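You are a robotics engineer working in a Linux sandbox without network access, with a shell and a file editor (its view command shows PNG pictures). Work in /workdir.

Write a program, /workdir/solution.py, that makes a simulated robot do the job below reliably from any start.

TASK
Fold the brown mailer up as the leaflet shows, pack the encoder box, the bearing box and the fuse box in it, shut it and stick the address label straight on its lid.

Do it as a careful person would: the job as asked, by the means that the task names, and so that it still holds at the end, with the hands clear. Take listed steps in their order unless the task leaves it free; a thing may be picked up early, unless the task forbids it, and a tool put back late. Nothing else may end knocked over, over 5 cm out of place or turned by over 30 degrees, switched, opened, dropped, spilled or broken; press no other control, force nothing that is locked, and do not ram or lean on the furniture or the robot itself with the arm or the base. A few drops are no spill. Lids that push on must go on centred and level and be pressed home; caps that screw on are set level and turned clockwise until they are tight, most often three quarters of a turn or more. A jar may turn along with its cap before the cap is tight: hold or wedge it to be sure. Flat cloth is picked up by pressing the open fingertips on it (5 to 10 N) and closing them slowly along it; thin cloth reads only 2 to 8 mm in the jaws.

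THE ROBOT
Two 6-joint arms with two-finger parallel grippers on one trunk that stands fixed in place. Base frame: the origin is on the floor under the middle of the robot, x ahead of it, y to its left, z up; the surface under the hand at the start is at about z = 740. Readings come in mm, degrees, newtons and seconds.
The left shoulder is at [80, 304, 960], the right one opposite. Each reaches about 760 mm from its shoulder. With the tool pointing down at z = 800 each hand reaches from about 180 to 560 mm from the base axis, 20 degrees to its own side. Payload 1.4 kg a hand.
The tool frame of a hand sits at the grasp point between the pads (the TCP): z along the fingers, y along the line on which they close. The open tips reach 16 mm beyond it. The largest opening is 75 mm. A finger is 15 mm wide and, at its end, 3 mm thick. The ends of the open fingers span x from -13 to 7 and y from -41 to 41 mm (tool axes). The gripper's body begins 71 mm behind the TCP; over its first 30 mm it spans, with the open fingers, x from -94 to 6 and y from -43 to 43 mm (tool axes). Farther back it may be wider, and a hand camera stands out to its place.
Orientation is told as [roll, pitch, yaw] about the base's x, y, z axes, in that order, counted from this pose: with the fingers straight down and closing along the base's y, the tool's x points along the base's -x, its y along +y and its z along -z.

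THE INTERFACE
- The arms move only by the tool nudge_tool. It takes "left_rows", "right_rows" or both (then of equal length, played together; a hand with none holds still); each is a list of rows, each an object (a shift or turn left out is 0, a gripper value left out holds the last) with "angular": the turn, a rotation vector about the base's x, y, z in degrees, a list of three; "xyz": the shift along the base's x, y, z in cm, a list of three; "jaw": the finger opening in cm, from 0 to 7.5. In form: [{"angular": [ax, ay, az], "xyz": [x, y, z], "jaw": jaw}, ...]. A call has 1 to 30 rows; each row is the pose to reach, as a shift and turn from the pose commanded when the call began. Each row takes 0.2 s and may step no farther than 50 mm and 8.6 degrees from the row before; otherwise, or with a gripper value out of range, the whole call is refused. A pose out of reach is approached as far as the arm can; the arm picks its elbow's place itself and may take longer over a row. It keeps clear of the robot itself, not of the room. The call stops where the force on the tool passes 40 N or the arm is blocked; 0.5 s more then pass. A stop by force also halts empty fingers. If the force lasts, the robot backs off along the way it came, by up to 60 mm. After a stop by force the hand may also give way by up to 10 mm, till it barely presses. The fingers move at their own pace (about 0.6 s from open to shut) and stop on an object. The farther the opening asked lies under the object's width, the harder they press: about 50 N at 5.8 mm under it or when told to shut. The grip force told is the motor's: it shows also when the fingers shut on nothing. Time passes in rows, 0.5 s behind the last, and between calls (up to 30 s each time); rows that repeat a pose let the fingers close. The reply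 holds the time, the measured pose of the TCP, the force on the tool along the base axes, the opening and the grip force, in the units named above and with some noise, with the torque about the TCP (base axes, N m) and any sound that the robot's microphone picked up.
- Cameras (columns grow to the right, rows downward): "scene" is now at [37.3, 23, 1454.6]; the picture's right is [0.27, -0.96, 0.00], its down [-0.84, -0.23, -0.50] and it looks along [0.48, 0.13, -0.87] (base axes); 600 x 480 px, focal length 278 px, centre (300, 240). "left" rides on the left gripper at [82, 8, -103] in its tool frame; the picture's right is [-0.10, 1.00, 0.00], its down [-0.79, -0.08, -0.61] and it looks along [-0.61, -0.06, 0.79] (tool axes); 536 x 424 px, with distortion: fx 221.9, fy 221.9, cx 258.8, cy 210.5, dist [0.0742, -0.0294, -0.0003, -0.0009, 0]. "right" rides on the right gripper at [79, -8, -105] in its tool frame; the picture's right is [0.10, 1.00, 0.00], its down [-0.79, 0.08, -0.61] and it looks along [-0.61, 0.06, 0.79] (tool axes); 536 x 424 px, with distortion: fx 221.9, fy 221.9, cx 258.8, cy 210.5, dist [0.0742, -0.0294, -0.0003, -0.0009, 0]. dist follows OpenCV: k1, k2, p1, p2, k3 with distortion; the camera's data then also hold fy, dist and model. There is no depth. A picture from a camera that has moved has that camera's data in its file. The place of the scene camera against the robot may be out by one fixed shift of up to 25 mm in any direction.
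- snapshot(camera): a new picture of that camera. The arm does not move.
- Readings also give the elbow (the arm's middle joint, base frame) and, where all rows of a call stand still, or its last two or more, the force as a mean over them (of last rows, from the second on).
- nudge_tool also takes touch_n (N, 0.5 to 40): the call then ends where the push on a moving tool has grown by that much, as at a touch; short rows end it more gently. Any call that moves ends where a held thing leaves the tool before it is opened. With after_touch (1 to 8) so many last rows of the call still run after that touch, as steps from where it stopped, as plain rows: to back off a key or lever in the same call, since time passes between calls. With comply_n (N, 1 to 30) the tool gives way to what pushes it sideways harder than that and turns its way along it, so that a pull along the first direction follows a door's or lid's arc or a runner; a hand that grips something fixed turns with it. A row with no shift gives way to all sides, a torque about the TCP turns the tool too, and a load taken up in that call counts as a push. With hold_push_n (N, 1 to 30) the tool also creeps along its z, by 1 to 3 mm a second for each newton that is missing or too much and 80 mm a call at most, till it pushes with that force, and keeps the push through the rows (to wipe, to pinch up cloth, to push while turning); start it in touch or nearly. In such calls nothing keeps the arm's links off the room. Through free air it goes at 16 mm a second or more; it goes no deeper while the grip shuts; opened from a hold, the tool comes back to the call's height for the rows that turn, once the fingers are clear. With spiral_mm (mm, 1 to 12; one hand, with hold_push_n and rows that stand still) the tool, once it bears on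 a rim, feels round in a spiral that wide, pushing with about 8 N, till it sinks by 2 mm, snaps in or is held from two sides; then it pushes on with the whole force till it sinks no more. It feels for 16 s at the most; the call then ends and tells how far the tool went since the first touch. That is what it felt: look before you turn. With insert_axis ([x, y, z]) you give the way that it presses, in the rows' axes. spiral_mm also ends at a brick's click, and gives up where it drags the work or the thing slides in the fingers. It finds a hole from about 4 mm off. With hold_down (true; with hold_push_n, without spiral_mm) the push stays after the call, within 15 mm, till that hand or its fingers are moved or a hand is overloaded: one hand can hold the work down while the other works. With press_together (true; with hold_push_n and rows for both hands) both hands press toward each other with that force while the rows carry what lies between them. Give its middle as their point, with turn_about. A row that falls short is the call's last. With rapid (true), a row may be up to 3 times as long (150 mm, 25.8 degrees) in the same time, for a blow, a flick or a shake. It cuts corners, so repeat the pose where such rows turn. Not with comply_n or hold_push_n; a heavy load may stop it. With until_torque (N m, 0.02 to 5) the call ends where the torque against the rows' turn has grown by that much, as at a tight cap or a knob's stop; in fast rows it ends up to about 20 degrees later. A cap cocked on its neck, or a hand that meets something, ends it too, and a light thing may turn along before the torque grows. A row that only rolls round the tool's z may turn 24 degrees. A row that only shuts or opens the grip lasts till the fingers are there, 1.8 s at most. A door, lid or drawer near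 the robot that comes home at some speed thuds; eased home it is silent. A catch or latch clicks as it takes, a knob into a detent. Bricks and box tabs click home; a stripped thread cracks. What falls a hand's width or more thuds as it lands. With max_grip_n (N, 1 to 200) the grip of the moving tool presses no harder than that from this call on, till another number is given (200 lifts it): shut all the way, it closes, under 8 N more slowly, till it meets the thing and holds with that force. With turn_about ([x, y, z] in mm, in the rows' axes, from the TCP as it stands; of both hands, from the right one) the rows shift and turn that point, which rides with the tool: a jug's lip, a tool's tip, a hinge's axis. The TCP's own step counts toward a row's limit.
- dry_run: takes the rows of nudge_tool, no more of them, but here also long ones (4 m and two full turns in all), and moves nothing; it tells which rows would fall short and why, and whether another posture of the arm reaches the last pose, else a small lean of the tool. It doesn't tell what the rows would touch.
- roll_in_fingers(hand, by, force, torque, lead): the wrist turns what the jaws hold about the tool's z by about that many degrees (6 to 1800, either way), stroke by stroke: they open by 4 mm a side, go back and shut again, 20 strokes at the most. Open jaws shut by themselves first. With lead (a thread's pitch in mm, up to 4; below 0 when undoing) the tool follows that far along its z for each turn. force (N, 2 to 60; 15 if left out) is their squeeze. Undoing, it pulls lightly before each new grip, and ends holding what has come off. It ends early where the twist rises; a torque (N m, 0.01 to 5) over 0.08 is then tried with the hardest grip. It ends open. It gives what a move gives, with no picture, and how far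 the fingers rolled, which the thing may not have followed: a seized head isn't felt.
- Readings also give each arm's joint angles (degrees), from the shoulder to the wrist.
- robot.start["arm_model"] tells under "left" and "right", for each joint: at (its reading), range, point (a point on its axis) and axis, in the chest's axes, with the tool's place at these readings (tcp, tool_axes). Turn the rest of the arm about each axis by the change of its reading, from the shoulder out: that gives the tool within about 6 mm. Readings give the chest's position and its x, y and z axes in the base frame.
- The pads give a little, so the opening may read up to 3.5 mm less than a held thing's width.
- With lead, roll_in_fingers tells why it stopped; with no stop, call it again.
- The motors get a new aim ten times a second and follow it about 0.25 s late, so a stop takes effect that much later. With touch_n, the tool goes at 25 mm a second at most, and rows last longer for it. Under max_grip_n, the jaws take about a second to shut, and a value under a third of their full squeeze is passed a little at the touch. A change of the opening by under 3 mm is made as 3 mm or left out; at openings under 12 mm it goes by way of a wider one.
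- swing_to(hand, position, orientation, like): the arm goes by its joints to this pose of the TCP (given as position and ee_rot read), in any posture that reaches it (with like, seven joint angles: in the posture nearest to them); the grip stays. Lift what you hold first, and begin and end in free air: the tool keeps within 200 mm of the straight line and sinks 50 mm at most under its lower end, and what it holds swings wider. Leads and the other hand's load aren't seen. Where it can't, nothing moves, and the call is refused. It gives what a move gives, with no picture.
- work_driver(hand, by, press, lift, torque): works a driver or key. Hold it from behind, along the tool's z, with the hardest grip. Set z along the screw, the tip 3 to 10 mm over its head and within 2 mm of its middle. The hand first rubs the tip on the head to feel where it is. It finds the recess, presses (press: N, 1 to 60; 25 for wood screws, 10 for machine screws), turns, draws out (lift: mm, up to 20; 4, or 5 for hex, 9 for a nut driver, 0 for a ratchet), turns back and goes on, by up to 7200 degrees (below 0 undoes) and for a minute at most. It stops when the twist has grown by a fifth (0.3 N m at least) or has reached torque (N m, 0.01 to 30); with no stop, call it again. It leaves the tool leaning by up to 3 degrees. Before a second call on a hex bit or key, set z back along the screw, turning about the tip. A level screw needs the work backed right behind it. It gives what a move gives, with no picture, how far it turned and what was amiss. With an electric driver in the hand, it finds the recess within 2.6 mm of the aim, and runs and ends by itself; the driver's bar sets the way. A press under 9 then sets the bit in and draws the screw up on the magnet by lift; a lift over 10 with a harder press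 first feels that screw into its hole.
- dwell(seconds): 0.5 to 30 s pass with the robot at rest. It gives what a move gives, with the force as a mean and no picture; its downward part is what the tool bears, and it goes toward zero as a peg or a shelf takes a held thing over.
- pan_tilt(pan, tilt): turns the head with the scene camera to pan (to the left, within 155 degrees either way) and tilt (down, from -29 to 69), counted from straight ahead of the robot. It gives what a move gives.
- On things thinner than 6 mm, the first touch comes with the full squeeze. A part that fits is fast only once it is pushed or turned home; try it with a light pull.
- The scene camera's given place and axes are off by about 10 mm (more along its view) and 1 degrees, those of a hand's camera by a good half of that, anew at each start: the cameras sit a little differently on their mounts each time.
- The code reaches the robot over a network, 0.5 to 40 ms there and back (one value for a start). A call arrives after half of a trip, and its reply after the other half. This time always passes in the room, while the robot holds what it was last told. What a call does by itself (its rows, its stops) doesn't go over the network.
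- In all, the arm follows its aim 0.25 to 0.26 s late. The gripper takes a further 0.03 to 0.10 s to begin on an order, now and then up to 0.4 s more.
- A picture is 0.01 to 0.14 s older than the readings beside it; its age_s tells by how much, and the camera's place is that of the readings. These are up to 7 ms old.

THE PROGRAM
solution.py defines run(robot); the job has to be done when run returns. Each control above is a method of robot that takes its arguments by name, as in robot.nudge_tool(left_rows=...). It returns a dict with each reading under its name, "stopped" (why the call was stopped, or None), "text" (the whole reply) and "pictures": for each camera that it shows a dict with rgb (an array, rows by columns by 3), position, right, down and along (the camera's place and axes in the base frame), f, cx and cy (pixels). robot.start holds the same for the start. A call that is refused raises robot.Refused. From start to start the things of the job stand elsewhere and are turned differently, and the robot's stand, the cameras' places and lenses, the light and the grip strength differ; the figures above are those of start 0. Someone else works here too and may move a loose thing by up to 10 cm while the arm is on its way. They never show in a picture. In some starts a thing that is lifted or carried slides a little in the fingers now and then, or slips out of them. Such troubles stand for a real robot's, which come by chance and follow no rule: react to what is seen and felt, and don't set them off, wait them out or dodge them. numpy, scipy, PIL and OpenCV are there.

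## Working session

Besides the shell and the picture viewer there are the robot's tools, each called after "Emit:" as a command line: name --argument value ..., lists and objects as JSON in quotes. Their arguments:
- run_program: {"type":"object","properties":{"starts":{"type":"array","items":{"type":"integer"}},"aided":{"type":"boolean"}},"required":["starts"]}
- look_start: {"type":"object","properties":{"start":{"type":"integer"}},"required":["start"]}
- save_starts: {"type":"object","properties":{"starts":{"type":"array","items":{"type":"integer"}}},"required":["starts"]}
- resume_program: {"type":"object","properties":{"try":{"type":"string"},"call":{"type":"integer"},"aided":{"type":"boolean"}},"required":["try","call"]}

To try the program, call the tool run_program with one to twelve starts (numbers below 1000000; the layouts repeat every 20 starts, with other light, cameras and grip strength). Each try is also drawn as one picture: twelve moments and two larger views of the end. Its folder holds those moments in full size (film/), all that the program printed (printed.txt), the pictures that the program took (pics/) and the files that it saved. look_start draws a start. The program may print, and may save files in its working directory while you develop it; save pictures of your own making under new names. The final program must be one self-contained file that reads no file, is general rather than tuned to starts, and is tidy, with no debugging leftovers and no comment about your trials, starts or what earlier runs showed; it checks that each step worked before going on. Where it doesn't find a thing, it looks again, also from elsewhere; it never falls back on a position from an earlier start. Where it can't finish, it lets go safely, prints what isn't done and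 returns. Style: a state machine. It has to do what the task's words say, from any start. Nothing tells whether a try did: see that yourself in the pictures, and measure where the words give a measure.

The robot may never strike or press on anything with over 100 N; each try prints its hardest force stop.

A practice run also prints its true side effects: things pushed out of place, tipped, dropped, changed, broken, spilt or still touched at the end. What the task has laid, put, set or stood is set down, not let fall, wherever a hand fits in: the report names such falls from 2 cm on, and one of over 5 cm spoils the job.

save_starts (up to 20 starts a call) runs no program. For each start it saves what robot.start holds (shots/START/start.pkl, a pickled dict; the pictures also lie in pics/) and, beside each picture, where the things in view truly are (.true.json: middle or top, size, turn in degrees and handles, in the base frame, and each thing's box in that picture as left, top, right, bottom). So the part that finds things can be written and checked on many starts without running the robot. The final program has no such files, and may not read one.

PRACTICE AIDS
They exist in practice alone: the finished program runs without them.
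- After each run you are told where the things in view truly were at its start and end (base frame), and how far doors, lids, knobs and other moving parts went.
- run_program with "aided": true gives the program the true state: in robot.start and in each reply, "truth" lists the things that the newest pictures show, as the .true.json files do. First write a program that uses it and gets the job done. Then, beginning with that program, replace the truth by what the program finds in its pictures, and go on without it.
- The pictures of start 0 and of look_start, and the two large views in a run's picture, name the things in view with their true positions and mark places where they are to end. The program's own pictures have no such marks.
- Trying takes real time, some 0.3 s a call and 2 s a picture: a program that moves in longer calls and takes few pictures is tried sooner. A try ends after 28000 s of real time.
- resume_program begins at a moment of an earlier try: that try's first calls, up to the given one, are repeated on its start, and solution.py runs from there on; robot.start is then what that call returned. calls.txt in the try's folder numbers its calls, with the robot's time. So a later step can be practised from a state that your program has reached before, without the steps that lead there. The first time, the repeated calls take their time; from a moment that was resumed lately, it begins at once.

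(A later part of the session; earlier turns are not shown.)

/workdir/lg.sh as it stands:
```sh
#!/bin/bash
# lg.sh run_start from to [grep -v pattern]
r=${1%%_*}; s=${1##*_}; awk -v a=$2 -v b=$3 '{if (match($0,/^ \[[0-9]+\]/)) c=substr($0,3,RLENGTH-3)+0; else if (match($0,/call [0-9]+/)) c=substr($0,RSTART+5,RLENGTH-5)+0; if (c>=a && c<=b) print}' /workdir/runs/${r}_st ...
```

Emit:
run_program --starts '[21,22,26,27,34,35,37,39]' --aided true

```text
start 21: the program ran to its end; ended at 1390 s after 828 calls; force stops 0; side effects: none; picture: runs/162_start21/film.png
truly, at the start (base frame, mm): brown mailer middle [427.0, -65.0, 741.0], turned 126.0 degrees; encoder box middle [253.0, 381.0, 748.0], turned 120.0 degrees; brown mailer inside top [423.0, -68.0, 743.0], turned 126.0 degrees; bearing box middle [396.0, 306.0, 748.0], turned 122.0 degrees; fuse box middle [193.0, 179.0, 748.0], turned 61.0 degrees; address label middle [409.0, -426.0, 815.0], turned -85.0 degrees; brown mailer back wall middle [359.0, -114.0, 741.0], turned to -0.0 degrees (shut 90.0, open 0.0); brown mailer right back ear middle [299.0, -28.0, 741.0], turned to 0.0 degrees (shut 90.0, open 0.0); brown mailer lid middle [293.0, -162.0, 741.0], turned to -0.0 degrees (shut 90.0, open 0.0); brown mailer right lid wing middle [234.0, -77.0, 741.0], turned to 0.0 degrees (shut 90.0, open 0.0); brown mailer right outer wall middle [353.0, 36.0, 741.0], turned to -0.0 degrees (shut 90.0, open 0.0); brown mailer right inner wall middle [307.0, 100.0, 741.0], turned to -0.0 degrees (shut 90.0, open 0.0); brown mailer right wall top middle [330.0, 68.0, 741.0], turned to -0.0 degrees (shut 90.0, open 0.0); brown mailer left back ear middle [422.0, -198.0, 741.0], turned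 to 0.0 degrees (shut 90.0, open 0.0); brown mailer tuck flap middle [230.0, -207.0, 741.0], turned to -0.0 degrees (shut 90.0, open 0.0); brown mailer left lid wing middle [355.0, -245.0, 741.0], turned to 0.0 degrees (shut 90.0, open 0.0)
truly, at the end (base frame, mm): address label middle [396.0, 42.0, 814.0], turned -48.0 degrees; label feeder middle [456.0, -422.0, 777.0], turned -85.0 degrees; mobile phone middle [620.0, -520.0, 744.0], turned 7.0 degrees; brown mailer left wall top middle [331.0, 119.0, 815.0], turned to 90.0 degrees (shut 90.0, open 0.0); brown mailer left outer wall middle [329.0, 121.0, 778.0], turned to 89.6 degrees (shut 90.0, open 0.0)
truly, parts that move: brown mailer back wall turns from 90 (shut) to 0 (open) degrees: -0 at the start, -0.1 to 127.5 on the way, 91 at the end; brown mailer right back ear turns from 90 (shut) to 0 (open) degrees: 0 at the start, -0.1 to 111.9 on the way, 89.4 at the end; brown mailer lid turns from 90 (shut) to 0 (open) degrees: -0 at the start, -104 to 91.5 on the way, 91.5 at the end; brown mailer right lid wing turns from 90 (shut) to 0 (open) degrees: 0 at the start, 0 to 172 on the way, 93.5 at the end; brown mailer right outer wall turns from 90 (shut) to 0 (open) degrees: -0 at the start, -0.2 to 105 on the way, 89.6 at the end; brown mailer right inner wall turns from 90 (shut) to 0 (open) degrees: -0 at the start, -0.1 to 98.6 on the way, 89.3 at the end; brown mailer right wall top turns from 90 (shut) to 0 (open) degrees: -0 at the start, -0.3 to 122.4 on the way, 90.1 at the end; brown mailer left back ear turns from 90 (shut) to 0 (open) degrees: 0 at the start, 0 to 111.8 on the way, 89.4 at the end
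fold: failed to turn the right ears in
fold: failed to turn the right ears in
The mailer is folded, packed, shut and labelled.
END done 13 3 t=1390 M[388.  55. -49.] F=89 B=91 Lid=92 T=88 Lo=90 Lt=90 Li=89 Lfe=89 Lbe=89 Lw=94 Ro=90 Rt=90 Ri=89 Rfe=89 Rbe=89 Rw=94

start 22: the program ran to its end; ended at 1363 s after 854 calls; force stops 1, the hardest at 40 N; side effects: none; picture: runs/162_start22/film.png
truly, at the start (base frame, mm): brown mailer middle [479.0, -148.0, 741.0], turned -97.0 degrees; encoder box middle [665.0, 289.0, 748.0], turned -157.0 degrees; brown mailer inside top [483.0, -149.0, 743.0], turned -97.0 degrees; bearing box middle [454.0, 398.0, 748.0], turned 180.0 degrees; fuse box middle [482.0, 261.0, 748.0], turned -129.0 degrees; address label middle [633.0, -437.0, 815.0], turned -56.0 degrees; brown mailer right inner wall middle [455.0, -350.0, 741.0], turned to -0.0 degrees (shut 90.0, open 0.0); brown mailer right wall top middle [460.0, -312.0, 741.0], turned to -0.0 degrees (shut 90.0, open 0.0); brown mailer right outer wall middle [464.0, -272.0, 741.0], turned to -0.0 degrees (shut 90.0, open 0.0); brown mailer right front ear middle [386.0, -243.0, 741.0], turned to -0.0 degrees (shut 90.0, open 0.0); brown mailer right back ear middle [547.0, -262.0, 741.0], turned to 0.0 degrees (shut 90.0, open 0.0); label feeder middle [672.0, -410.0, 777.0], turned -56.0 degrees; brown mailer front wall middle [397.0, -138.0, 741.0], turned to -0.0 degrees (shut 90.0, open 0.0); brown mailer right lid wing middle [629.0, -270.0, 741.0], turned to 0.0 degrees (shut 90.0, open 0.0)
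truly, at the end (base frame, mm): address label middle [633.0, -437.0, 815.0], turned -56.0 degrees; brown mailer left wall top middle [334.0, 114.0, 815.0], turned to 89.7 degrees (shut 90.0, open 0.0); brown mailer left outer wall middle [332.0, 117.0, 778.0], turned to 89.6 degrees (shut 90.0, open 0.0)
truly, parts that move: brown mailer right inner wall turns from 90 (shut) to 0 (open) degrees: -0 at the start, -0 to 94.9 on the way, 89.4 at the end; brown mailer right wall top turns from 90 (shut) to 0 (open) degrees: -0 at the start, -0.5 to 121.6 on the way, 90 at the end; brown mailer right outer wall turns from 90 (shut) to 0 (open) degrees: -0 at the start, -0.1 to 104 on the way, 89.6 at the end; brown mailer right front ear turns from 90 (shut) to 0 (open) degrees: -0 at the start, -0.1 to 112.8 on the way, 89.4 at the end; brown mailer right back ear turns from 90 (shut) to 0 (open) degrees: 0 at the start, 0 to 113.3 on the way, 89.4 at the end; brown mailer front wall turns from 90 (shut) to 0 (open) degrees: -0 at the start, -0 to 109.7 on the way, 89.3 at the end; brown mailer right lid wing turns from 90 (shut) to 0 (open) degrees: 0 at the start, 0 to 169.5 on the way, 91.2 at the end; brown mailer left front ear turns from 90 (shut) to 0 (open) degrees: -0 at the start, -0 to 113.3 on the way, 89.4 at the end
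fold: a move was cut short (stopped in row 3 (left hand): the force on the tool passed its limit at 40 N (the readings are from after the stop); the commanded pose is now the measured one)
stick: the label is not seen in the fingers
smooth: the label is not on the lid
smooth: the label is not on the lid
smooth: the label is not on the lid
smooth: the label is not on the lid
Gave up in the state 'smooth'. Not done: stick the label on.
END smooth 13 3 t=1363 M[388.  49. -51.] F=89 B=91 Lid=91 T=88 Lo=90 Lt=90 Li=90 Lfe=89 Lbe=89 Lw=94 Ro=90 Rt=90 Ri=89 Rfe=89 Rbe=89 Rw=91

start 26: the program ran to its end; ended at 1349 s after 834 calls; force stops 2, the hardest at 40 N; side effects: parcel label is still touched; parcel lid is still touched; parcel flap is still touched; parcel does not stay where it was left; encoder box does not stay where it was left; fuse box does not stay where it was left; picture: runs/162_start26/film.png
truly, at the start (base frame, mm): brown mailer middle [438.0, -82.0, 741.0], turned 167.0 degrees; encoder box middle [616.0, 113.0, 748.0], turned -177.0 degrees; brown mailer inside top [437.0, -86.0, 743.0], turned 167.0 degrees; bearing box middle [374.0, 143.0, 748.0], turned -168.0 degrees; fuse box middle [271.0, 299.0, 748.0], turned 92.0 degrees; address label middle [411.0, -498.0, 815.0], turned -108.0 degrees; brown mailer right back ear middle [317.0, -138.0, 741.0], turned to 0.0 degrees (shut 90.0, open 0.0); brown mailer right outer wall middle [316.0, -54.0, 741.0], turned to -0.0 degrees (shut 90.0, open 0.0); brown mailer right wall top middle [278.0, -45.0, 741.0], turned to -0.0 degrees (shut 90.0, open 0.0); brown mailer right lid wing middle [301.0, -218.0, 741.0], turned to 0.0 degrees (shut 90.0, open 0.0); brown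 mailer right inner wall middle [240.0, -36.0, 741.0], turned to -0.0 degrees (shut 90.0, open 0.0); brown mailer back wall middle [420.0, -163.0, 741.0], turned to -0.0 degrees (shut 90.0, open 0.0); brown mailer lid middle [401.0, -242.0, 741.0], turned to -0.0 degrees (shut 90.0, open 0.0); brown mailer right front ear middle [354.0, 21.0, 741.0], turned to -0.0 degrees (shut 90.0, open 0.0); brown mailer front wall middle [457.0, -2.0, 741.0], turned to -0.0 degrees (shut 90.0, open 0.0); brown mailer tuck flap middle [384.0, -318.0, 741.0], turned to -0.0 degrees (shut 90.0, open 0.0)
truly, at the end (base frame, mm): brown mailer middle [226.0, 529.0, 787.0], turned -33.0 degrees; encoder box middle [227.0, 535.0, 800.0], turned 146.0 degrees; brown mailer inside top [229.0, 531.0, 789.0], turned -33.0 degrees; bearing box middle [208.0, 507.0, 807.0], turned 147.0 degrees; fuse box middle [210.0, 496.0, 819.0], turned -33.0 degrees; address label middle [248.0, -548.0, 910.0], turned 34.0 degrees; brown mailer tuck flap middle [281.0, 505.0, 940.0], turned to 115.0 degrees (shut 90.0, open 0.0); brown mailer lid middle [283.0, 531.0, 906.0], turned to -29.5 degrees (shut 90.0, open 0.0); brown mailer left lid wing middle [211.0, 546.0, 937.0], turned to 93.6 degrees (shut 90.0, open 0.0); brown mailer right lid wing middle [329.0, 470.0, 883.0], turned to 92.4 degrees (shut 90.0, open 0.0); brown mailer back wall middle [259.0, 547.0, 833.0], turned to 88.8 degrees (shut 90.0, open 0.0); brown mailer left wall top middle [168.0, 539.0, 882.0], turned to 90.8 degrees (shut 90.0, open 0.0); brown mailer left back ear middle [180.0, 575.0, 857.0], turned to 89.4 degrees (shut 90.0, open 0.0); brown mailer left inner wall middle [167.0, 553.0, 849.0], turned to 88.7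 degrees (shut 90.0, open 0.0); brown mailer right wall top middle [302.0, 453.0, 821.0], turned to 90.9 degrees (shut 90.0, open 0.0); brown mailer left outer wall middle [161.0, 557.0, 851.0], turned to 89.6 degrees (shut 90.0, open 0.0)
truly, parts that move: brown mailer right back ear turns from 90 (shut) to 0 (open) degrees: 0 at the start, 0 to 112.2 on the way, 89.4 at the end; brown mailer right outer wall turns from 90 (shut) to 0 (open) degrees: -0 at the start, -0.3 to 105 on the way, 89.6 at the end; brown mailer right wall top turns from 90 (shut) to 0 (open) degrees: -0 at the start, -0.7 to 129.8 on the way, 90.9 at the end; brown mailer right lid wing turns from 90 (shut) to 0 (open) degrees: 0 at the start, -0.1 to 172 on the way, 92.4 at the end; brown mailer right inner wall turns from 90 (shut) to 0 (open) degrees: -0 at the start, -0 to 95.4 on the way, 88.6 at the end; brown mailer back wall turns from 90 (shut) to 0 (open) degrees: -0 at the start, -0.1 to 127.6 on the way, 88.8 at the end; brown mailer lid turns from 90 (shut) to 0 (open) degrees: -0 at the start, -101.2 to 39.2 on the way, -29.5 at the end; brown mailer right front ear turns from 90 (shut) to 0 (open) degrees: -0 at the start, -0.1 to 112.5 on the way, 89.4 at the end
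centre: a move was cut short (stopped in row 5 (right hand): the force on the tool passed its limit at 40 N (the readings are from after the stop); the commanded pose is now the measured one)
fold: a move was cut short (stopped in row 7 (left hand): the force on the tool passed its limit at 40 N (the readings are from after the stop); the commanded pose is now the measured one)
stick: the label is not seen in the fingers
smooth: the mailer does not look as it should
smooth: the mailer does not look as it should
smooth: the mailer does not look as it should
smooth: the mailer does not look as it should
Gave up in the state 'smooth'. Not done: stick the label on.
END smooth 13 3 t=1349 M[226. 529. -33.] t28 F=89 B=89 Lid=-30 T=115 Lo=90 Lt=91 Li=89 Lfe=89 Lbe=89 Lw=94 Ro=90 Rt=91 Ri=89 Rfe=89 Rbe=89 Rw=92

start 27: the program ran to its end; ended at 1285 s after 768 calls; force stops 0; side effects: none; picture: runs/162_start27/film.png
truly, at the start (base frame, mm): brown mailer middle [384.0, -92.0, 741.0], turned -105.0 degrees; encoder box middle [537.0, 432.0, 748.0], turned 60.0 degrees; brown mailer inside top [388.0, -93.0, 743.0], turned -105.0 degrees; bearing box middle [373.0, 190.0, 748.0], turned -135.0 degrees; fuse box middle [573.0, 194.0, 748.0], turned -161.0 degrees; address label middle [585.0, -320.0, 815.0], turned -125.0 degrees; brown mailer front wall middle [304.0, -71.0, 741.0], turned to -0.0 degrees (shut 90.0, open 0.0); brown mailer right front ear middle [278.0, -173.0, 741.0], turned to -0.0 degrees (shut 90.0, open 0.0); brown mailer right outer wall middle [352.0, -213.0, 741.0], turned to -0.0 degrees (shut 90.0, open 0.0); brown mailer left inner wall middle [437.0, 104.0, 741.0], turned to -0.0 degrees (shut 90.0, open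 0.0); brown mailer right wall top middle [341.0, -252.0, 741.0], turned to -0.0 degrees (shut 90.0, open 0.0); brown mailer left wall top middle [427.0, 67.0, 741.0], turned to -0.0 degrees (shut 90.0, open 0.0); brown mailer back wall middle [464.0, -114.0, 741.0], turned to -0.0 degrees (shut 90.0, open 0.0); brown mailer right back ear middle [435.0, -215.0, 741.0], turned to 0.0 degrees (shut 90.0, open 0.0); brown mailer left front ear middle [333.0, 30.0, 741.0], turned to -0.0 degrees (shut 90.0, open 0.0); brown mailer right inner wall middle [331.0, -289.0, 741.0], turned to -0.0 degrees (shut 90.0, open 0.0)
truly, at the end (base frame, mm): address label middle [394.0, 29.0, 814.0], turned -50.0 degrees; brown mailer left wall top middle [329.0, 111.0, 815.0], turned to 90.3 degrees (shut 90.0, open 0.0); label feeder middle [624.0, -346.0, 777.0], turned -125.0 degrees; brown mailer left outer wall middle [327.0, 113.0, 778.0], turned to 89.6 degrees (shut 90.0, open 0.0)
truly, parts that move: brown mailer front wall turns from 90 (shut) to 0 (open) degrees: -0 at the start, -0 to 109.4 on the way, 89.3 at the end; brown mailer right front ear turns from 90 (shut) to 0 (open) degrees: -0 at the start, -0.1 to 120 on the way, 89.4 at the end; brown mailer right outer wall turns from 90 (shut) to 0 (open) degrees: -0 at the start, -0.1 to 106.9 on the way, 89.6 at the end; brown mailer left inner wall turns from 90 (shut) to 0 (open) degrees: -0 at the start, -0 to 98.7 on the way, 89.1 at the end; brown mailer right wall top turns from 90 (shut) to 0 (open) degrees: -0 at the start, -0.5 to 130 on the way, 90.8 at the end; brown mailer left wall top turns from 90 (shut) to 0 (open) degrees: -0 at the start, -0.3 to 130.9 on the way, 90.3 at the end; brown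 mailer back wall turns from 90 (shut) to 0 (open) degrees: -0 at the start, -0.1 to 128.2 on the way, 91 at the end; brown mailer right back ear turns from 90 (shut) to 0 (open) degrees: 0 at the start, 0 to 115.5 on the way, 89.4 at the end
clear: the left hand holds 36 mm instead of 42 to 51
The mailer is folded, packed, shut and labelled.
END done 13 3 t=1285 M[384.  45. -51.] F=89 B=91 Lid=92 T=88 Lo=90 Lt=90 Li=89 Lfe=89 Lbe=89 Lw=93 Ro=90 Rt=91 Ri=89 Rfe=89 Rbe=89 Rw=93

start 34: the program ran to its end; ended at 1173 s after 685 calls; force stops 0; side effects: none; picture: runs/162_start34/film.png
truly, at the start (base frame, mm): brown mailer middle [236.0, -8.0, 741.0], turned -89.0 degrees; encoder box middle [221.0, 291.0, 748.0], turned 124.0 degrees; brown mailer inside top [240.0, -8.0, 743.0], turned -89.0 degrees; bearing box middle [405.0, 459.0, 748.0], turned 178.0 degrees; fuse box middle [351.0, 372.0, 748.0], turned 5.0 degrees; address label middle [464.0, -269.0, 815.0], turned -56.0 degrees; brown mailer back wall middle [319.0, -7.0, 741.0], turned to -0.0 degrees (shut 90.0, open 0.0); brown mailer left inner wall middle [232.0, 196.0, 741.0], turned to -0.0 degrees (shut 90.0, open 0.0); brown mailer front wall middle [153.0, -10.0, 741.0], turned to -0.0 degrees (shut 90.0, open 0.0); brown mailer right back ear middle [319.0, -112.0, 741.0], turned to 0.0 degrees (shut 90.0, open 0.0); brown mailer left back ear middle [315.0, 99.0, 741.0], turned to 0.0 degrees (shut 90.0, open 0.0); brown mailer left wall top middle [233.0, 157.0, 741.0], turned to -0.0 degrees (shut 90.0, open 0.0); brown mailer right outer wall middle [238.0, -133.0, 741.0], turned to -0.0 degrees (shut 90.0, open 0.0); brown mailer left outer wall middle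 [233.0, 117.0, 741.0], turned to -0.0 degrees (shut 90.0, open 0.0); brown mailer lid middle [400.0, -5.0, 741.0], turned to -0.0 degrees (shut 90.0, open 0.0); brown mailer right front ear middle [156.0, -115.0, 741.0], turned to -0.0 degrees (shut 90.0, open 0.0)
truly, at the end (base frame, mm): address label middle [390.0, 43.0, 814.0], turned -49.0 degrees; label feeder middle [503.0, -243.0, 777.0], turned -56.0 degrees; brown mailer left wall top middle [326.0, 124.0, 814.0], turned to 90.5 degrees (shut 90.0, open 0.0); brown mailer left outer wall middle [323.0, 127.0, 778.0], turned to 89.6 degrees (shut 90.0, open 0.0); brown mailer left inner wall middle [328.0, 121.0, 779.0], turned to 89.0 degrees (shut 90.0, open 0.0); brown mailer left lid wing middle [334.0, 118.0, 786.0], turned to 93.6 degrees (shut 90.0, open 0.0)
truly, parts that move: brown mailer back wall turns from 90 (shut) to 0 (open) degrees: -0 at the start, -0.1 to 128.7 on the way, 91 at the end; brown mailer left inner wall turns from 90 (shut) to 0 (open) degrees: -0 at the start, -0.6 to 98.3 on the way, 89 at the end; brown mailer front wall turns from 90 (shut) to 0 (open) degrees: -0 at the start, -0 to 111.9 on the way, 89.3 at the end; brown mailer right back ear turns from 90 (shut) to 0 (open) degrees: 0 at the start, -0.1 to 112.7 on the way, 89.4 at the end; brown mailer left back ear turns from 90 (shut) to 0 (open) degrees: 0 at the start, 0 to 112.8 on the way, 89.4 at the end; brown mailer left wall top turns from 90 (shut) to 0 (open) degrees: -0 at the start, -0.4 to 127.9 on the way, 90.5 at the end; brown mailer right outer wall turns from 90 (shut) to 0 (open) degrees: -0 at the start, -0.1 to 106 on the way, 89.6 at the end; brown mailer left outer wall turns from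 90 (shut) to 0 (open) degrees: -0 at the start, -0.1 to 105.8 on the way, 89.6 at the end
The mailer is folded, packed, shut and labelled.
END done 13 3 t=1173 M[381.  60. -50.] F=89 B=91 Lid=92 T=88 Lo=90 Lt=90 Li=89 Lfe=89 Lbe=89 Lw=94 Ro=90 Rt=90 Ri=89 Rfe=89 Rbe=89 Rw=89

start 35: the program ran to its end; ended at 1358 s after 812 calls; force stops 0; side effects: none; picture: runs/162_start35/film.png
truly, at the start (base frame, mm): brown mailer middle [269.0, -54.0, 741.0], turned -81.0 degrees; encoder box middle [358.0, 211.0, 748.0], turned 65.0 degrees; brown mailer inside top [273.0, -53.0, 743.0], turned -81.0 degrees; bearing box middle [231.0, 300.0, 748.0], turned -40.0 degrees; fuse box middle [502.0, 292.0, 748.0], turned 30.0 degrees; address label middle [318.0, -391.0, 815.0], turned -121.0 degrees; brown mailer back wall middle [351.0, -40.0, 741.0], turned to -0.0 degrees (shut 90.0, open 0.0); brown mailer front wall middle [187.0, -67.0, 741.0], turned to -0.0 degrees (shut 90.0, open 0.0); brown mailer left outer wall middle [248.0, 70.0, 741.0], turned to -0.0 degrees (shut 90.0, open 0.0); brown mailer right outer wall middle [289.0, -177.0, 741.0], turned to -0.0 degrees (shut 90.0, open 0.0); brown mailer left back ear middle [332.0, 64.0, 741.0], turned to 0.0 degrees (shut 90.0, open 0.0); brown mailer left front ear middle [171.0, 37.0, 741.0], turned to -0.0 degrees (shut 90.0, open 0.0); brown mailer left inner wall middle [235.0, 147.0, 741.0], turned to -0.0 degrees (shut 90.0, open 0.0); brown mailer right back ear middle [366.0, -144.0, 741.0], turned to 0.0 degrees (shut 90.0, open 0.0); brown mailer left wall top middle [242.0, 109.0, 741.0], turned to -0.0 degrees (shut 90.0, open 0.0); brown mailer right front ear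 middle [206.0, -171.0, 741.0], turned to -0.0 degrees (shut 90.0, open 0.0)
truly, at the end (base frame, mm): address label middle [385.0, 57.0, 814.0], turned -50.0 degrees; label feeder middle [358.0, -415.0, 777.0], turned -121.0 degrees; brown mailer left wall top middle [326.0, 139.0, 814.0], turned to 90.5 degrees (shut 90.0, open 0.0); mobile phone middle [620.0, -520.0, 744.0], turned 7.0 degrees; brown mailer left outer wall middle [324.0, 142.0, 778.0], turned to 89.6 degrees (shut 90.0, open 0.0); brown mailer left inner wall middle [328.0, 136.0, 779.0], turned to 88.9 degrees (shut 90.0, open 0.0); brown mailer left lid wing middle [334.0, 134.0, 786.0], turned to 93.4 degrees (shut 90.0, open 0.0)
truly, parts that move: brown mailer back wall turns from 90 (shut) to 0 (open) degrees: -0 at the start, -0 to 132.4 on the way, 91 at the end; brown mailer front wall turns from 90 (shut) to 0 (open) degrees: -0 at the start, -0 to 110.7 on the way, 89.3 at the end; brown mailer left outer wall turns from 90 (shut) to 0 (open) degrees: -0 at the start, -0.1 to 105.6 on the way, 89.6 at the end; brown mailer right outer wall turns from 90 (shut) to 0 (open) degrees: -0 at the start, -0.1 to 104.8 on the way, 89.6 at the end; brown mailer left back ear turns from 90 (shut) to 0 (open) degrees: 0 at the start, 0 to 113.1 on the way, 89.4 at the end; brown mailer left front ear turns from 90 (shut) to 0 (open) degrees: -0 at the start, -0 to 111.9 on the way, 89.4 at the end; brown mailer left inner wall turns from 90 (shut) to 0 (open) degrees: -0 at the start, -0 to 107.3 on the way, 88.9 at the end; brown mailer right back ear turns from 90 (shut) to 0 (open) degrees: 0 at the start, 0 to 112.2 on the way, 89.4 at the end
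The mailer is folded, packed, shut and labelled.
END done 13 3 t=1358 M[379.  73. -51.] F=89 B=91 Lid=92 T=88 Lo=90 Lt=90 Li=89 Lfe=89 Lbe=89 Lw=93 Ro=90 Rt=91 Ri=88 Rfe=89 Rbe=89 Rw=92

start 37: the program ran to its end; ended at 1250 s after 752 calls; force stops 0; side effects: none; picture: runs/162_start37/film.png
truly, at the start (base frame, mm): brown mailer middle [419.0, -168.0, 741.0], turned -50.0 degrees; encoder box middle [573.0, 164.0, 748.0], turned -149.0 degrees; brown mailer inside top [422.0, -165.0, 743.0], turned -50.0 degrees; bearing box middle [416.0, 235.0, 748.0], turned 124.0 degrees; fuse box middle [643.0, 354.0, 748.0], turned 152.0 degrees; address label middle [446.0, -454.0, 815.0], turned -69.0 degrees; brown mailer front wall middle [356.0, -221.0, 741.0], turned to -0.0 degrees (shut 90.0, open 0.0); brown mailer left front ear middle [289.0, -140.0, 741.0], turned to -0.0 degrees (shut 90.0, open 0.0); brown mailer right front ear middle [425.0, -301.0, 741.0], turned to -0.0 degrees (shut 90.0, open 0.0); brown mailer left outer wall middle [338.0, -72.0, 741.0], turned to -0.0 degrees (shut 90.0, open 0.0); brown mailer left wall top middle [313.0, -42.0, 741.0], turned to -0.0 degrees (shut 90.0, open 0.0); brown mailer right outer wall middle [500.0, -263.0, 741.0], turned to -0.0 degrees (shut 90.0, open 0.0); brown mailer back wall middle [483.0, -114.0, 741.0], turned to -0.0 degrees (shut 90.0, open 0.0); brown mailer left back ear middle [413.0, -35.0, 741.0], turned to 0.0 degrees (shut 90.0, open 0.0); brown mailer left inner wall middle [288.0, -12.0, 741.0], turned to -0.0 degrees (shut 90.0, open 0.0); brown mailer right wall top middle [525.0, -294.0, 741.0], turned to -0.0 degrees (shut 90.0, open 0.0)
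truly, at the end (base frame, mm): address label middle [374.0, 50.0, 814.0], turned -47.0 degrees; label feeder middle [490.0, -437.0, 777.0], turned -69.0 degrees; brown mailer left wall top middle [307.0, 127.0, 815.0], turned to 89.6 degrees (shut 90.0, open 0.0); brown mailer left outer wall middle [305.0, 130.0, 778.0], turned to 89.6 degrees (shut 90.0, open 0.0); brown mailer left inner wall middle [310.0, 124.0, 779.0], turned to 89.8 degrees (shut 90.0, open 0.0); brown mailer left lid wing middle [316.0, 121.0, 786.0], turned to 94.3 degrees (shut 90.0, open 0.0)
truly, parts that move: brown mailer front wall turns from 90 (shut) to 0 (open) degrees: -0 at the start, -0 to 110.7 on the way, 89.3 at the end; brown mailer left front ear turns from 90 (shut) to 0 (open) degrees: -0 at the start, -0 to 110.4 on the way, 89.4 at the end; brown mailer right front ear turns from 90 (shut) to 0 (open) degrees: -0 at the start, -0 to 118.3 on the way, 89.4 at the end; brown mailer left outer wall turns from 90 (shut) to 0 (open) degrees: -0 at the start, -0.1 to 104.3 on the way, 89.6 at the end; brown mailer left wall top turns from 90 (shut) to 0 (open) degrees: -0 at the start, -0.4 to 126.9 on the way, 89.6 at the end; brown mailer right outer wall turns from 90 (shut) to 0 (open) degrees: -0 at the start, -0.1 to 101.8 on the way, 89.6 at the end; brown mailer back wall turns from 90 (shut) to 0 (open) degrees: -0 at the start, -0.1 to 129.7 on the way, 91 at the end; brown mailer left back ear turns from 90 (shut) to 0 (open) degrees: 0 at the start, 0 to 111.7 on the way, 89.4 at the end
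The mailer is folded, packed, shut and labelled.
END done 13 3 t=1250 M[365.  64. -48.] F=89 B=91 Lid=92 T=88 Lo=90 Lt=90 Li=90 Lfe=89 Lbe=89 Lw=94 Ro=90 Rt=89 Ri=91 Rfe=89 Rbe=89 Rw=91

start 39: the program ran to its end; ended at 1319 s after 797 calls; force stops 0; side effects: none; picture: runs/162_start39/film.png
truly, at the start (base frame, mm): brown mailer middle [451.0, 8.0, 741.0], turned -73.0 degrees; encoder box middle [472.0, 424.0, 748.0], turned -57.0 degrees; brown mailer inside top [455.0, 9.0, 743.0], turned -73.0 degrees; bearing box middle [528.0, 270.0, 748.0], turned 175.0 degrees; fuse box middle [567.0, 354.0, 748.0], turned 97.0 degrees; address label middle [538.0, -283.0, 815.0], turned -93.0 degrees; brown mailer left inner wall middle [391.0, 203.0, 741.0], turned to -0.0 degrees (shut 90.0, open 0.0); brown mailer left wall top middle [402.0, 165.0, 741.0], turned to -0.0 degrees (shut 90.0, open 0.0); brown mailer left outer wall middle [414.0, 127.0, 741.0], turned to -0.0 degrees (shut 90.0, open 0.0); brown mailer left front ear middle [342.0, 84.0, 741.0], turned to -0.0 degrees (shut 90.0, open 0.0); brown mailer left back ear middle [498.0, 133.0, 741.0], turned to 0.0 degrees (shut 90.0, open 0.0); brown mailer left lid wing middle [576.0, 155.0, 741.0], turned to 0.0 degrees (shut 90.0, open 0.0); label feeder middle [585.0, -286.0, 777.0], turned -93.0 degrees; brown mailer front wall middle [373.0, -17.0, 741.0], turned to -0.0 degrees (shut 90.0, open 0.0); brown mailer right inner wall middle [512.0, -186.0, 741.0], turned to -0.0 degrees (shut 90.0, open 0.0); brown mailer right front ear middle [405.0, -117.0, 741.0], turned to -0.0 degrees (shut 90.0, open 0.0)
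truly, at the end (base frame, mm): address label middle [401.0, 33.0, 814.0], turned -49.0 degrees; brown mailer left wall top middle [338.0, 115.0, 815.0], turned to 90.0 degrees (shut 90.0, open 0.0); label feeder middle [586.0, -286.0, 777.0], turned -93.0 degrees; brown mailer left outer wall middle [335.0, 118.0, 778.0], turned to 89.6 degrees (shut 90.0, open 0.0)
truly, parts that move: brown mailer left inner wall turns from 90 (shut) to 0 (open) degrees: -0 at the start, -0.1 to 109.4 on the way, 89.4 at the end; brown mailer left wall top turns from 90 (shut) to 0 (open) degrees: -0 at the start, -0.3 to 129.4 on the way, 90 at the end; brown mailer left outer wall turns from 90 (shut) to 0 (open) degrees: -0 at the start, -0.1 to 106 on the way, 89.6 at the end; brown mailer left front ear turns from 90 (shut) to 0 (open) degrees: -0 at the start, -0 to 112.4 on the way, 89.4 at the end; brown mailer left back ear turns from 90 (shut) to 0 (open) degrees: 0 at the start, 0 to 113.4 on the way, 89.4 at the end; brown mailer left lid wing turns from 90 (shut) to 0 (open) degrees: 0 at the start, -0.2 to 172 on the way, 92.3 at the end; brown mailer front wall turns from 90 (shut) to 0 (open) degrees: -0 at the start, -0 to 110.5 on the way, 89.3 at the end; brown mailer right inner wall turns from 90 (shut) to 0 (open) degrees: -0 at the start, -0 to 100.4 on the way, 89.1 at the end
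shut: the lid is not shut
The mailer is folded, packed, shut and labelled.
END done 13 3 t=1319 M[392.  50. -50.] F=89 B=91 Lid=92 T=88 Lo=90 Lt=90 Li=89 Lfe=89 Lbe=89 Lw=92 Ro=90 Rt=90 Ri=89 Rfe=89 Rbe=89 Rw=92
```

```bash
cd /workdir; for s in 22 26; do echo "#### $s"; grep '!!\|STOP\|SHORT\|^== [psc][etmh]' runs/162_start$s/log.txt | cut -c1-170; done
```

```text
#### 22
== centre  call 106 t=164 real=236 M[ 479. -148.  -97.] 
   STOP 214 stopped in row 2 (left hand): the held thing left the tool; the commanded pose is now the measured one
   STOP 353 stopped in row 10 (left hand): the held thing left the tool; the commanded pose is now the measured one
   STOP 447 stopped in row 3 (left hand): the force on the tool passed its limit at 40 N (the readings are from after the stop); the commanded pose is now the measured on
!! TROUBLE fold7 a move was cut short (stopped in row 3 (left hand): the force on the tool passed its limit at 40 N (the readings are fro
   STOP 497 stopped in row 3 (left hand): the held thing left the tool; the commanded pose is now the measured one
== shut  call 737 t=1218 real=2232 M[392.  53. -50.] F=89 B=89 Lid=-55 T=63 Lo=90 Lt=89 Li=90 Lfe=89 Lbe=89 Lw=94 Ro=90 Rt=90 Ri=90 Rfe=89 Rbe=89 Rw=91
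== peel  call 767 t=1260 real=2316 M[388.  49. -51.] F=89 B=91 Lid=90 T=89 Lo=90 Lt=90 Li=90 Lfe=89 Lbe=89 Lw=94 Ro=90 Rt=90 Ri=89 Rfe=89 Rbe=89 Rw=91
== stick  call 785 t=1289 real=2350 M[388.  49. -51.] F=89 B=91 Lid=90 T=89 Lo=90 Lt=90 Li=90 Lfe=89 Lbe=89 Lw=94 Ro=90 Rt=90 Ri=89 Rfe=89 Rbe=89 Rw=91
!! TROUBLE stick the label is not seen in the fingers
== stick  call 793 t=1302 real=2368 M[388.  49. -51.] F=89 B=91 Lid=90 T=89 Lo=90 Lt=90 Li=90 Lfe=89 Lbe=89 Lw=94 Ro=90 Rt=90 Ri=89 Rfe=89 Rbe=89 Rw=91
== smooth  call 812 t=1328 real=2414 M[388.  49. -51.] F=89 B=91 Lid=91 T=88 Lo=90 Lt=90 Li=90 Lfe=89 Lbe=89 Lw=94 Ro=90 Rt=90 Ri=89 Rfe=89 Rbe=89 Rw=91
!! TROUBLE smooth the label is not on the lid
== smooth  call 822 t=1338 real=2433 M[388.  49. -51.] F=89 B=91 Lid=91 T=88 Lo=90 Lt=90 Li=90 Lfe=89 Lbe=89 Lw=94 Ro=90 Rt=90 Ri=89 Rfe=89 Rbe=89 Rw=91
!! TROUBLE smooth the label is not on the lid
== smooth  call 832 t=1344 real=2447 M[388.  49. -51.] F=89 B=91 Lid=91 T=88 Lo=90 Lt=90 Li=90 Lfe=89 Lbe=89 Lw=94 Ro=90 Rt=90 Ri=89 Rfe=89 Rbe=89 Rw=91
!! TROUBLE smooth the label is not on the lid
== smooth  call 842 t=1351 real=2462 M[388.  49. -51.] F=89 B=91 Lid=91 T=88 Lo=90 Lt=90 Li=90 Lfe=89 Lbe=89 Lw=94 Ro=90 Rt=90 Ri=89 Rfe=89 Rbe=89 Rw=91
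!! TROUBLE smooth the label is not on the lid
#### 26
== centre  call 104 t=160 real=231 M[438. -82. 167.] 
   STOP 121 stopped in row 5 (right hand): the force on the tool passed its limit at 40 N (the readings are from after the stop); the commanded pose is now the measured o
!! TROUBLE centre a move was cut short (stopped in row 5 (right hand): the force on the tool passed its limit at 40 N (the readings are fr
== centre  call 132 t=208 real=320 M[459. -73.  77.] 
   STOP 234 stopped in row 7 (left hand): the force on the tool passed its limit at 40 N (the readings are from after the stop); the commanded pose is now the measured on
!! TROUBLE fold0 a move was cut short (stopped in row 7 (left hand): the force on the tool passed its limit at 40 N (the readings are fro
   STOP 360 stopped in row 1 (left hand): the held thing left the tool; the commanded pose is now the measured one
   STOP 391 stopped in row 3 (left hand): the held thing left the tool; the commanded pose is now the measured one
   STOP 489 stopped in row 10 (left hand): the held thing left the tool; the commanded pose is now the measured one
== shut  call 711 t=1196 real=2177 M[402.  48. -56.] F=89 B=89 Lid=-55 T=64 Lo=90 Lt=90 Li=89 Lfe=89 Lbe=89 Lw=94 Ro=90 Rt=90 Ri=89 Rfe=89 Rbe=89 Rw=92
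== peel  call 741 t=1239 real=2266 M[365.  28. -57.] F=90 B=90 Lid=-4 T=82 Lo=90 Lt=90 Li=89 Lfe=89 Lbe=89 Lw=94 Ro=90 Rt=91 Ri=89 Rfe=89 Rbe=89 Rw=92
== stick  call 759 t=1269 real=2310 M[365.  28. -57.] F=90 B=90 Lid=-4 T=82 Lo=90 Lt=90 Li=89 Lfe=89 Lbe=89 Lw=94 Ro=90 Rt=91 Ri=89 Rfe=89 Rbe=89 Rw=92
!! TROUBLE stick the label is not seen in the fingers
== stick  call 770 t=1285 real=2342 M[365.  28. -57.] F=90 B=90 Lid=-4 T=77 Lo=90 Lt=90 Li=89 Lfe=89 Lbe=89 Lw=94 Ro=90 Rt=91 Ri=89 Rfe=89 Rbe=89 Rw=92
== smooth  call 789 t=1312 real=2423 M[340. -39. -51.] t7 F=90 B=90 Lid=-55 T=150 Lo=90 Lt=91 Li=89 Lfe=89 Lbe=89 Lw=94 Ro=90 Rt=91 Ri=89 Rfe=89 Rbe=89 Rw=92
!! TROUBLE smooth the mailer does not look as it should
== smooth  call 802 t=1325 real=2476 M[327. 153. -60.] t41 F=89 B=89 Lid=-46 T=107 Lo=90 Lt=91 Li=89 Lfe=89 Lbe=89 Lw=94 Ro=90 Rt=91 Ri=89 Rfe=89 Rbe=89 Rw=92
!! TROUBLE smooth the mailer does not look as it should
== smooth  call 812 t=1331 real=2501 M[328. 153. -60.] t42 F=89 B=89 Lid=-46 T=107 Lo=90 Lt=91 Li=89 Lfe=89 Lbe=89 Lw=94 Ro=90 Rt=91 Ri=89 Rfe=89 Rbe=89 Rw=92
!! TROUBLE smooth the mailer does not look as it should
== smooth  call 822 t=1337 real=2526 M[329. 153. -60.] t42 F=89 B=89 Lid=-46 T=107 Lo=90 Lt=91 Li=89 Lfe=89 Lbe=89 Lw=94 Ro=90 Rt=91 Ri=89 Rfe=89 Rbe=89 Rw=92
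!! TROUBLE smooth the mailer does not look as it should
```

```bash
cd /workdir; W=210 ./lg.sh 162_26 700 760; echo; W=210 ./lg.sh 162_22 767 812
```

```text
 [701] SEE 2v 825/841 d[-1.6 5 0.3] Rw=94/92
 [703] pack: l[-1,6,106] e[-1,3,-2] w41.4 
 [704] leave_box: l[-3,4,40] e[-3,1,1] w41.4 
 [705] leave_box: l[1,6,108] e[1,3,0] w47.3 
 [706] pack: l[-192,-14,113] e[-2,3,0] w47.3 
 [711] SEE 3v 1099/1127 d[-2 5.4 0.4] Rw=94/92
 box 710_left fuse box (array([404.1, 54.4, 126.2]), 775) ([405.0, 52.0, 783.0], -57.0, 0)
== shut call 711 t=1196 real=2177 M[402 48 -56] F=89 B=89 Lid=-55 T=64 Lo=90 Lt=90 Li=89 Lfe=89 Lbe=89 Lw=94 Ro=90 Rt=90 Ri=89 Rfe=89 Rbe=89 Rw=92
 [718] GLANCE True d[1.5 5.5 -359.9]
 [720] shut: l[-2,157,146] e[-2,-1,-5] w70.4 |l f-:T1
 [721] shut: l[-1,101,158] e[1,-4,-3] w70.4 M[402 48 -57] B=90 Lid=-42 T=79 |l f-:T-3
 [722] shut: l[-2,67,146] e[-2,-3,-6] w70.6 M[402 48 -56] Lid=-28 T=105 |l f-:T0
 [723] shut: l[-3,57,130] e[-3,3,-6] w70.6 M[402 48 -56] Lid=-24 T=121 |l f-:T0
 [724] shut: l[-3,56,123] e[-2,7,-6] w64.6 M[402 48 -56] Lid=-23 T=132 |l f-:T0
 [725] shut: l[-4,45,129] e[-3,-1,-5] w38.9 M[392 42 -57] t2 Lid=-27 T=138 |l f+:Lid-8 f+:T-8
 [726] shut: l[-5,33,126] e[-5,-3,0] w38.9 M[384 37 -57] Lid=-10 |l f-:T1 f+:Lid-3 f+:T-3
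 [727] shut: l[-2,14,114] e[-3,-4,3] w38.7 M[384 37 -57] Lid=12 T=141 |l f+:Lid-3 f+:T-2
 [728] shut: l[0,7,101] e[-1,-4,0] w38.7 M[384 37 -57] Lid=26 T=144 |l f+:Lid-3 f+:T-1
 [729] shut: l[1,4,90] e[0,-2,2] w38.7 M[384 37 -57] Lid=39 T=145 |l f-:T2 f+:Lid-2 f+:T2
 [730] shut: l[3,8,92] e[2,10,3] w50.8 M[384 38 -57] Lid=22 T=134 |l f+:Lid-3 f+:T-3
 [731] shut: l[3,7,91] e[1,9,2] w62.1 M[376 33 -57] Lid=13 T=118 |l f-:T2 f+:Lid-3 f+:T-2 body:Lid-0 body:T1
 [732] shut: l[2,4,92] e[-1,10,4] w74.3 M[371 31 -56] Lid=6 T=90 |l f+:Lid-3 f+:T2 body:Lid-4 body:T-3
 [733] shut: l[3,4,91] e[0,12,13] w74.2 F[0,2,17] |l f+:Lid-3 f+:T1 body:Lid-4 body:T-4
 [734] shut: l[4,5,91] e[0,13,18] w74.2 F[-2,3,19] M[371 31 -56] t1 Lid=8 |l f-:T1 f+:Lid-2 body:Lid-4 body:T-4
 [735] shut: l[6,11,90] e[2,18,17] w74.3 F[0,2,20] M[371 31 -56] t6 Lid=16 T=92 |l f-:T-11 body:Lid-3 body:T-3
 [736] rise: l[9,4,138] e[5,5,5] w74.2 M[365 27 -56] Lid=6 T=84 |l f+:Lid0
 [737] reach<watch: l[-138,46,237] e[0,2,1] w74.2 M[365 28 -57] Lid=-4 T=82
 [741] SEE 3v 845/1033 d[-0.7 5.8 1 ] Lid=89/-4! T=87/82! Lw=89/94! Rw=89/92
== peel call 741 t=1239 real=2266 M[365 28 -57] F=90 B=90 Lid=-4 T=82 Lo=90 Lt=90 Li=89 Lfe=89 Lbe=89 Lw=94 Ro=90 Rt=91 Ri=89 Rfe=89 Rbe=89 Rw=92
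 [742] SEE 1v 333/430 d[-1.3 5.5 1.1] Lid=88/-4! T=87/82! Lw=89/94! Rw=89/92
 [749] feel_level: r[507,-277,88] e[0,-3,0] 
 [750] feel_level: r[507,-275,85] e[1,-1,1] 
 [751] feel_level: r[507,-275,81] e[1,-1,1] 
 [752] feel_level: r[509,-274,77] e[2,0,1] 
 [753] feel_level: r[508,-275,73] e[2,-1,1] 
 [754] feel_level: r[510,-274,74] e[4,-1,6] 
 [755] let_go<feel_level: r[514,-274,109] e[4,0,5] 
 [757] take_label: r[447,-267,71] e[-1,-2,-2] w43.6 
 [758] take_label: r[457,-265,89] e[8,1,15] w0.2 
 [759] take_label: r[430,-279,132] e[-2,-1,-1] w0.2 
== stick call 759 t=1269 real=2310 M[365 28 -57] F=90 B=90 Lid=-4 T=82 Lo=90 Lt=90 Li=89 Lfe=89 Lbe=89 Lw=94 Ro=90 Rt=91 Ri=89 Rfe=89 Rbe=89 Rw=92
 [760] SEE 1v 334/433 d[-1.6 5.3 1.2] Lid=88/-4! T=87/82! Lw=89/94! Rw=89/92
!! TROUBLE stick the label is not seen in the fingers

 [767] SEE 3v 1100/1125 d[-2.9 -2.5 0 ] Lid=85/90! Lw=89/94! Rw=89/91
== peel call 767 t=1260 real=2316 M[388 49 -51] F=89 B=91 Lid=90 T=89 Lo=90 Lt=90 Li=90 Lfe=89 Lbe=89 Lw=94 Ro=90 Rt=90 Ri=89 Rfe=89 Rbe=89 Rw=91
 [768] SEE 1v 418/424 d[-2.6 -2.4 0.2] Lid=85/90! Lw=89/94! Rw=89/91
 [778] feel_level: r[490,-94,86] e[-1,-1,-2] 
 [779] feel_level: r[489,-93,86] e[-2,0,2] 
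 [780] feel_level: r[491,-92,85] e[-1,1,5] 
 [781] let_go<feel_level: r[494,-89,117] e[3,2,2] 
 [783] take_label: r[519,-147,83] e[-3,2,-1] w43.9 
 [784] take_label: r[520,-148,83] e[-2,1,-1] 
 [785] take_label: r[518,-170,140] e[-2,-1,-4] 
== stick call 785 t=1289 real=2350 M[388 49 -51] F=89 B=91 Lid=90 T=89 Lo=90 Lt=90 Li=90 Lfe=89 Lbe=89 Lw=94 Ro=90 Rt=90 Ri=89 Rfe=89 Rbe=89 Rw=91
 [786] SEE 1v 432/434 d[-2.4 -2.3 0.3] Lid=85/90! Lw=89/94! Rw=89/91
!! TROUBLE stick the label is not seen in the fingers
 [790] free_hands: r[8,-23,201] e[-3,1,2] 
 [793] SEE 2v 538/557 d[-1.5 -4.8 -0.3] Lid=85/90! Lw=89/94! Rw=89/91
== stick call 793 t=1302 real=2368 M[388 49 -51] F=89 B=91 Lid=90 T=89 Lo=90 Lt=90 Li=90 Lfe=89 Lbe=89 Lw=94 Ro=90 Rt=90 Ri=89 Rfe=89 Rbe=89 Rw=91
 [794] SEE 1v 178/179 d[-1.9 -4.1 -0.1] Lid=85/90! Lw=89/94! Rw=89/91
 [799] stick: l[-39,47,249] e[4,2,3] w74.2 
 [801] lay_label: r[19,-4,115] e[-1,0,1] 
 [802] lay_label: r[20,-7,112] e[-1,1,2] 
 [803] lay_label: r[19,-11,109] e[-1,1,3] 
 [804] lay_label: r[19,-15,99] e[-2,1,0] 
 [805] lay_label: r[20,-19,90] e[-1,1,1] 
 [806] lay_label: r[20,-21,80] e[0,1,1] 
 [808] press<lay_label: l[19,15,74] e[-1,0,5] M[388 49 -51] Lid=92 T=88 |l f-:Lid1 f+:Lid0
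 [809] lay_label: r[19,-18,81] e[-1,-1,-3] w14.0 
 [810] lay_label: r[20,-64,80] e[-1,-2,-4] w14.0 
 [811] lay_label: r[20,-54,136] e[-1,7,11] w14.0 
 [812] let_go<lay_label: l[22,16,106] e[3,1,2] 
== smooth call 812 t=1328 real=2414 M[388 49 -51] F=89 B=91 Lid=91 T=88 Lo=90 Lt=90 Li=90 Lfe=89 Lbe=89 Lw=94 Ro=90 Rt=90 Ri=89 Rfe=89 Rbe=89 Rw=91
```

```bash
cd /workdir; grep -n '^== shut\|^== peel\|!!' runs/162_start39/log.txt | cut -c1-170; cat shuts.py; python3 shuts.py 162
```

```text
351:== shut  call 671 t=1128 real=2131 M[389.  50. -51.] F=89 B=89 Lid=-54 T=62 Lo=90 Lt=89 Li=90 Lfe=89 Lbe=89 Lw=92 Ro=90 Rt=90 Ri=90 Rfe=89 Rbe=89 Rw=92
371:!! TROUBLE shut the lid is not shut
373:== shut  call 706 t=1173 real=2229 M[384.  47. -50.] F=89 B=91 Lid=75 T=102 Lo=90 Lt=90 Li=90 Lfe=89 Lbe=89 Lw=92 Ro=90 Rt=90 Ri=89 Rfe=89 Rbe=89 Rw=92
394:== peel  call 733 t=1212 real=2295 M[392.  50. -50.] F=89 B=91 Lid=91 T=88 Lo=90 Lt=90 Li=90 Lfe=89 Lbe=89 Lw=92 Ro=90 Rt=90 Ri=89 Rfe=89 Rbe=89 Rw=92
import re,sys,glob
for f in sorted(sum([glob.glob(f'runs/{r}_start*/log.txt') for r in sys.argv[1:]],[])):
    st={}; cur=[]
    for ln in open(f):
        if 'SEE' not in ln:
            for k,v in re.findall(r'(?<![/\w])(Lid|T)=(-?\d+)(?![/\d])',ln): st[k]=int(v)
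        m=re.match(r' \[(\d+)\] shut: l\[(\S+)\] e\[(-?\d+),(-?\d+),(-?\d+)\]',ln)
        if m: cur.append(f"{st['Lid']}/{st['T']}({m[4]},{m[5]})")
        if cur and 'rise:' in ln: print(f.split('/')[1],cur[0].split('(')[0],*cur[3:11],'->',st['Lid']); cur=[]
162_start21 -57/66 -8/112(-1,-3) -2/127(-1,-4) -1/122(-5,1) 16/123(-5,2) 37/123(-7,2) 50/123(-7,2) 59/123(-5,2) 56/110(5,4) -> 92
162_start22 -55/63 -9/113(1,-2) -6/124(2,-1) -7/125(-1,1) 10/127(-4,3) 30/127(-5,5) 44/127(-5,4) 55/127(-4,5) 53/111(2,4) -> 90
162_start26 -55/64 -24/121(3,-6) -23/132(7,-6) -27/138(-1,-5) -10/138(-3,0) 12/141(-4,3) 26/144(-4,0) 39/145(-2,2) 22/134(10,3) -> 6
162_start27 -55/63 -8/111(-2,-2) -3/124(-1,-2) -5/126(-2,0) 11/125(-4,3) 32/125(-5,4) 45/125(-6,3) 57/125(-5,4) 53/111(4,5) -> 91
162_start34 -55/64 -10/111(-2,-2) -6/123(-1,-1) -3/121(-3,2) 15/120(-6,3) 36/120(-6,3) 48/120(-6,3) 60/120(-6,2) 57/110(5,5) -> 92
162_start35 -57/66 -12/111(3,-1) -7/124(2,-1) -8/124(-2,1) 9/126(-4,4) 30/126(-5,6) 43/126(-5,6) 56/124(-4,5) 53/111(3,5) -> 91
162_start37 -55/63 -10/110(2,0) -5/125(1,-1) -5/125(-1,0) 13/124(-2,2) 35/124(-5,2) 47/124(-5,2) 59/124(-4,3) 56/110(6,3) -> 92
162_start39 -54/62 -10/110(2,0) -5/124(3,-1) -8/127(-1,0) 7/126(-4,4) 30/126(-6,5) 44/126(-6,3) 56/126(-4,4) 53/111(4,4) -> 75
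162_start39 84/95 82/97(7,-11) 82/97(10,-14) 82/97(-2,0) 82/97(-1,0) 82/97(-3,-2) 82/97(-2,-2) 89/90(-2,0) 90/90(-4,-9) -> 92
```

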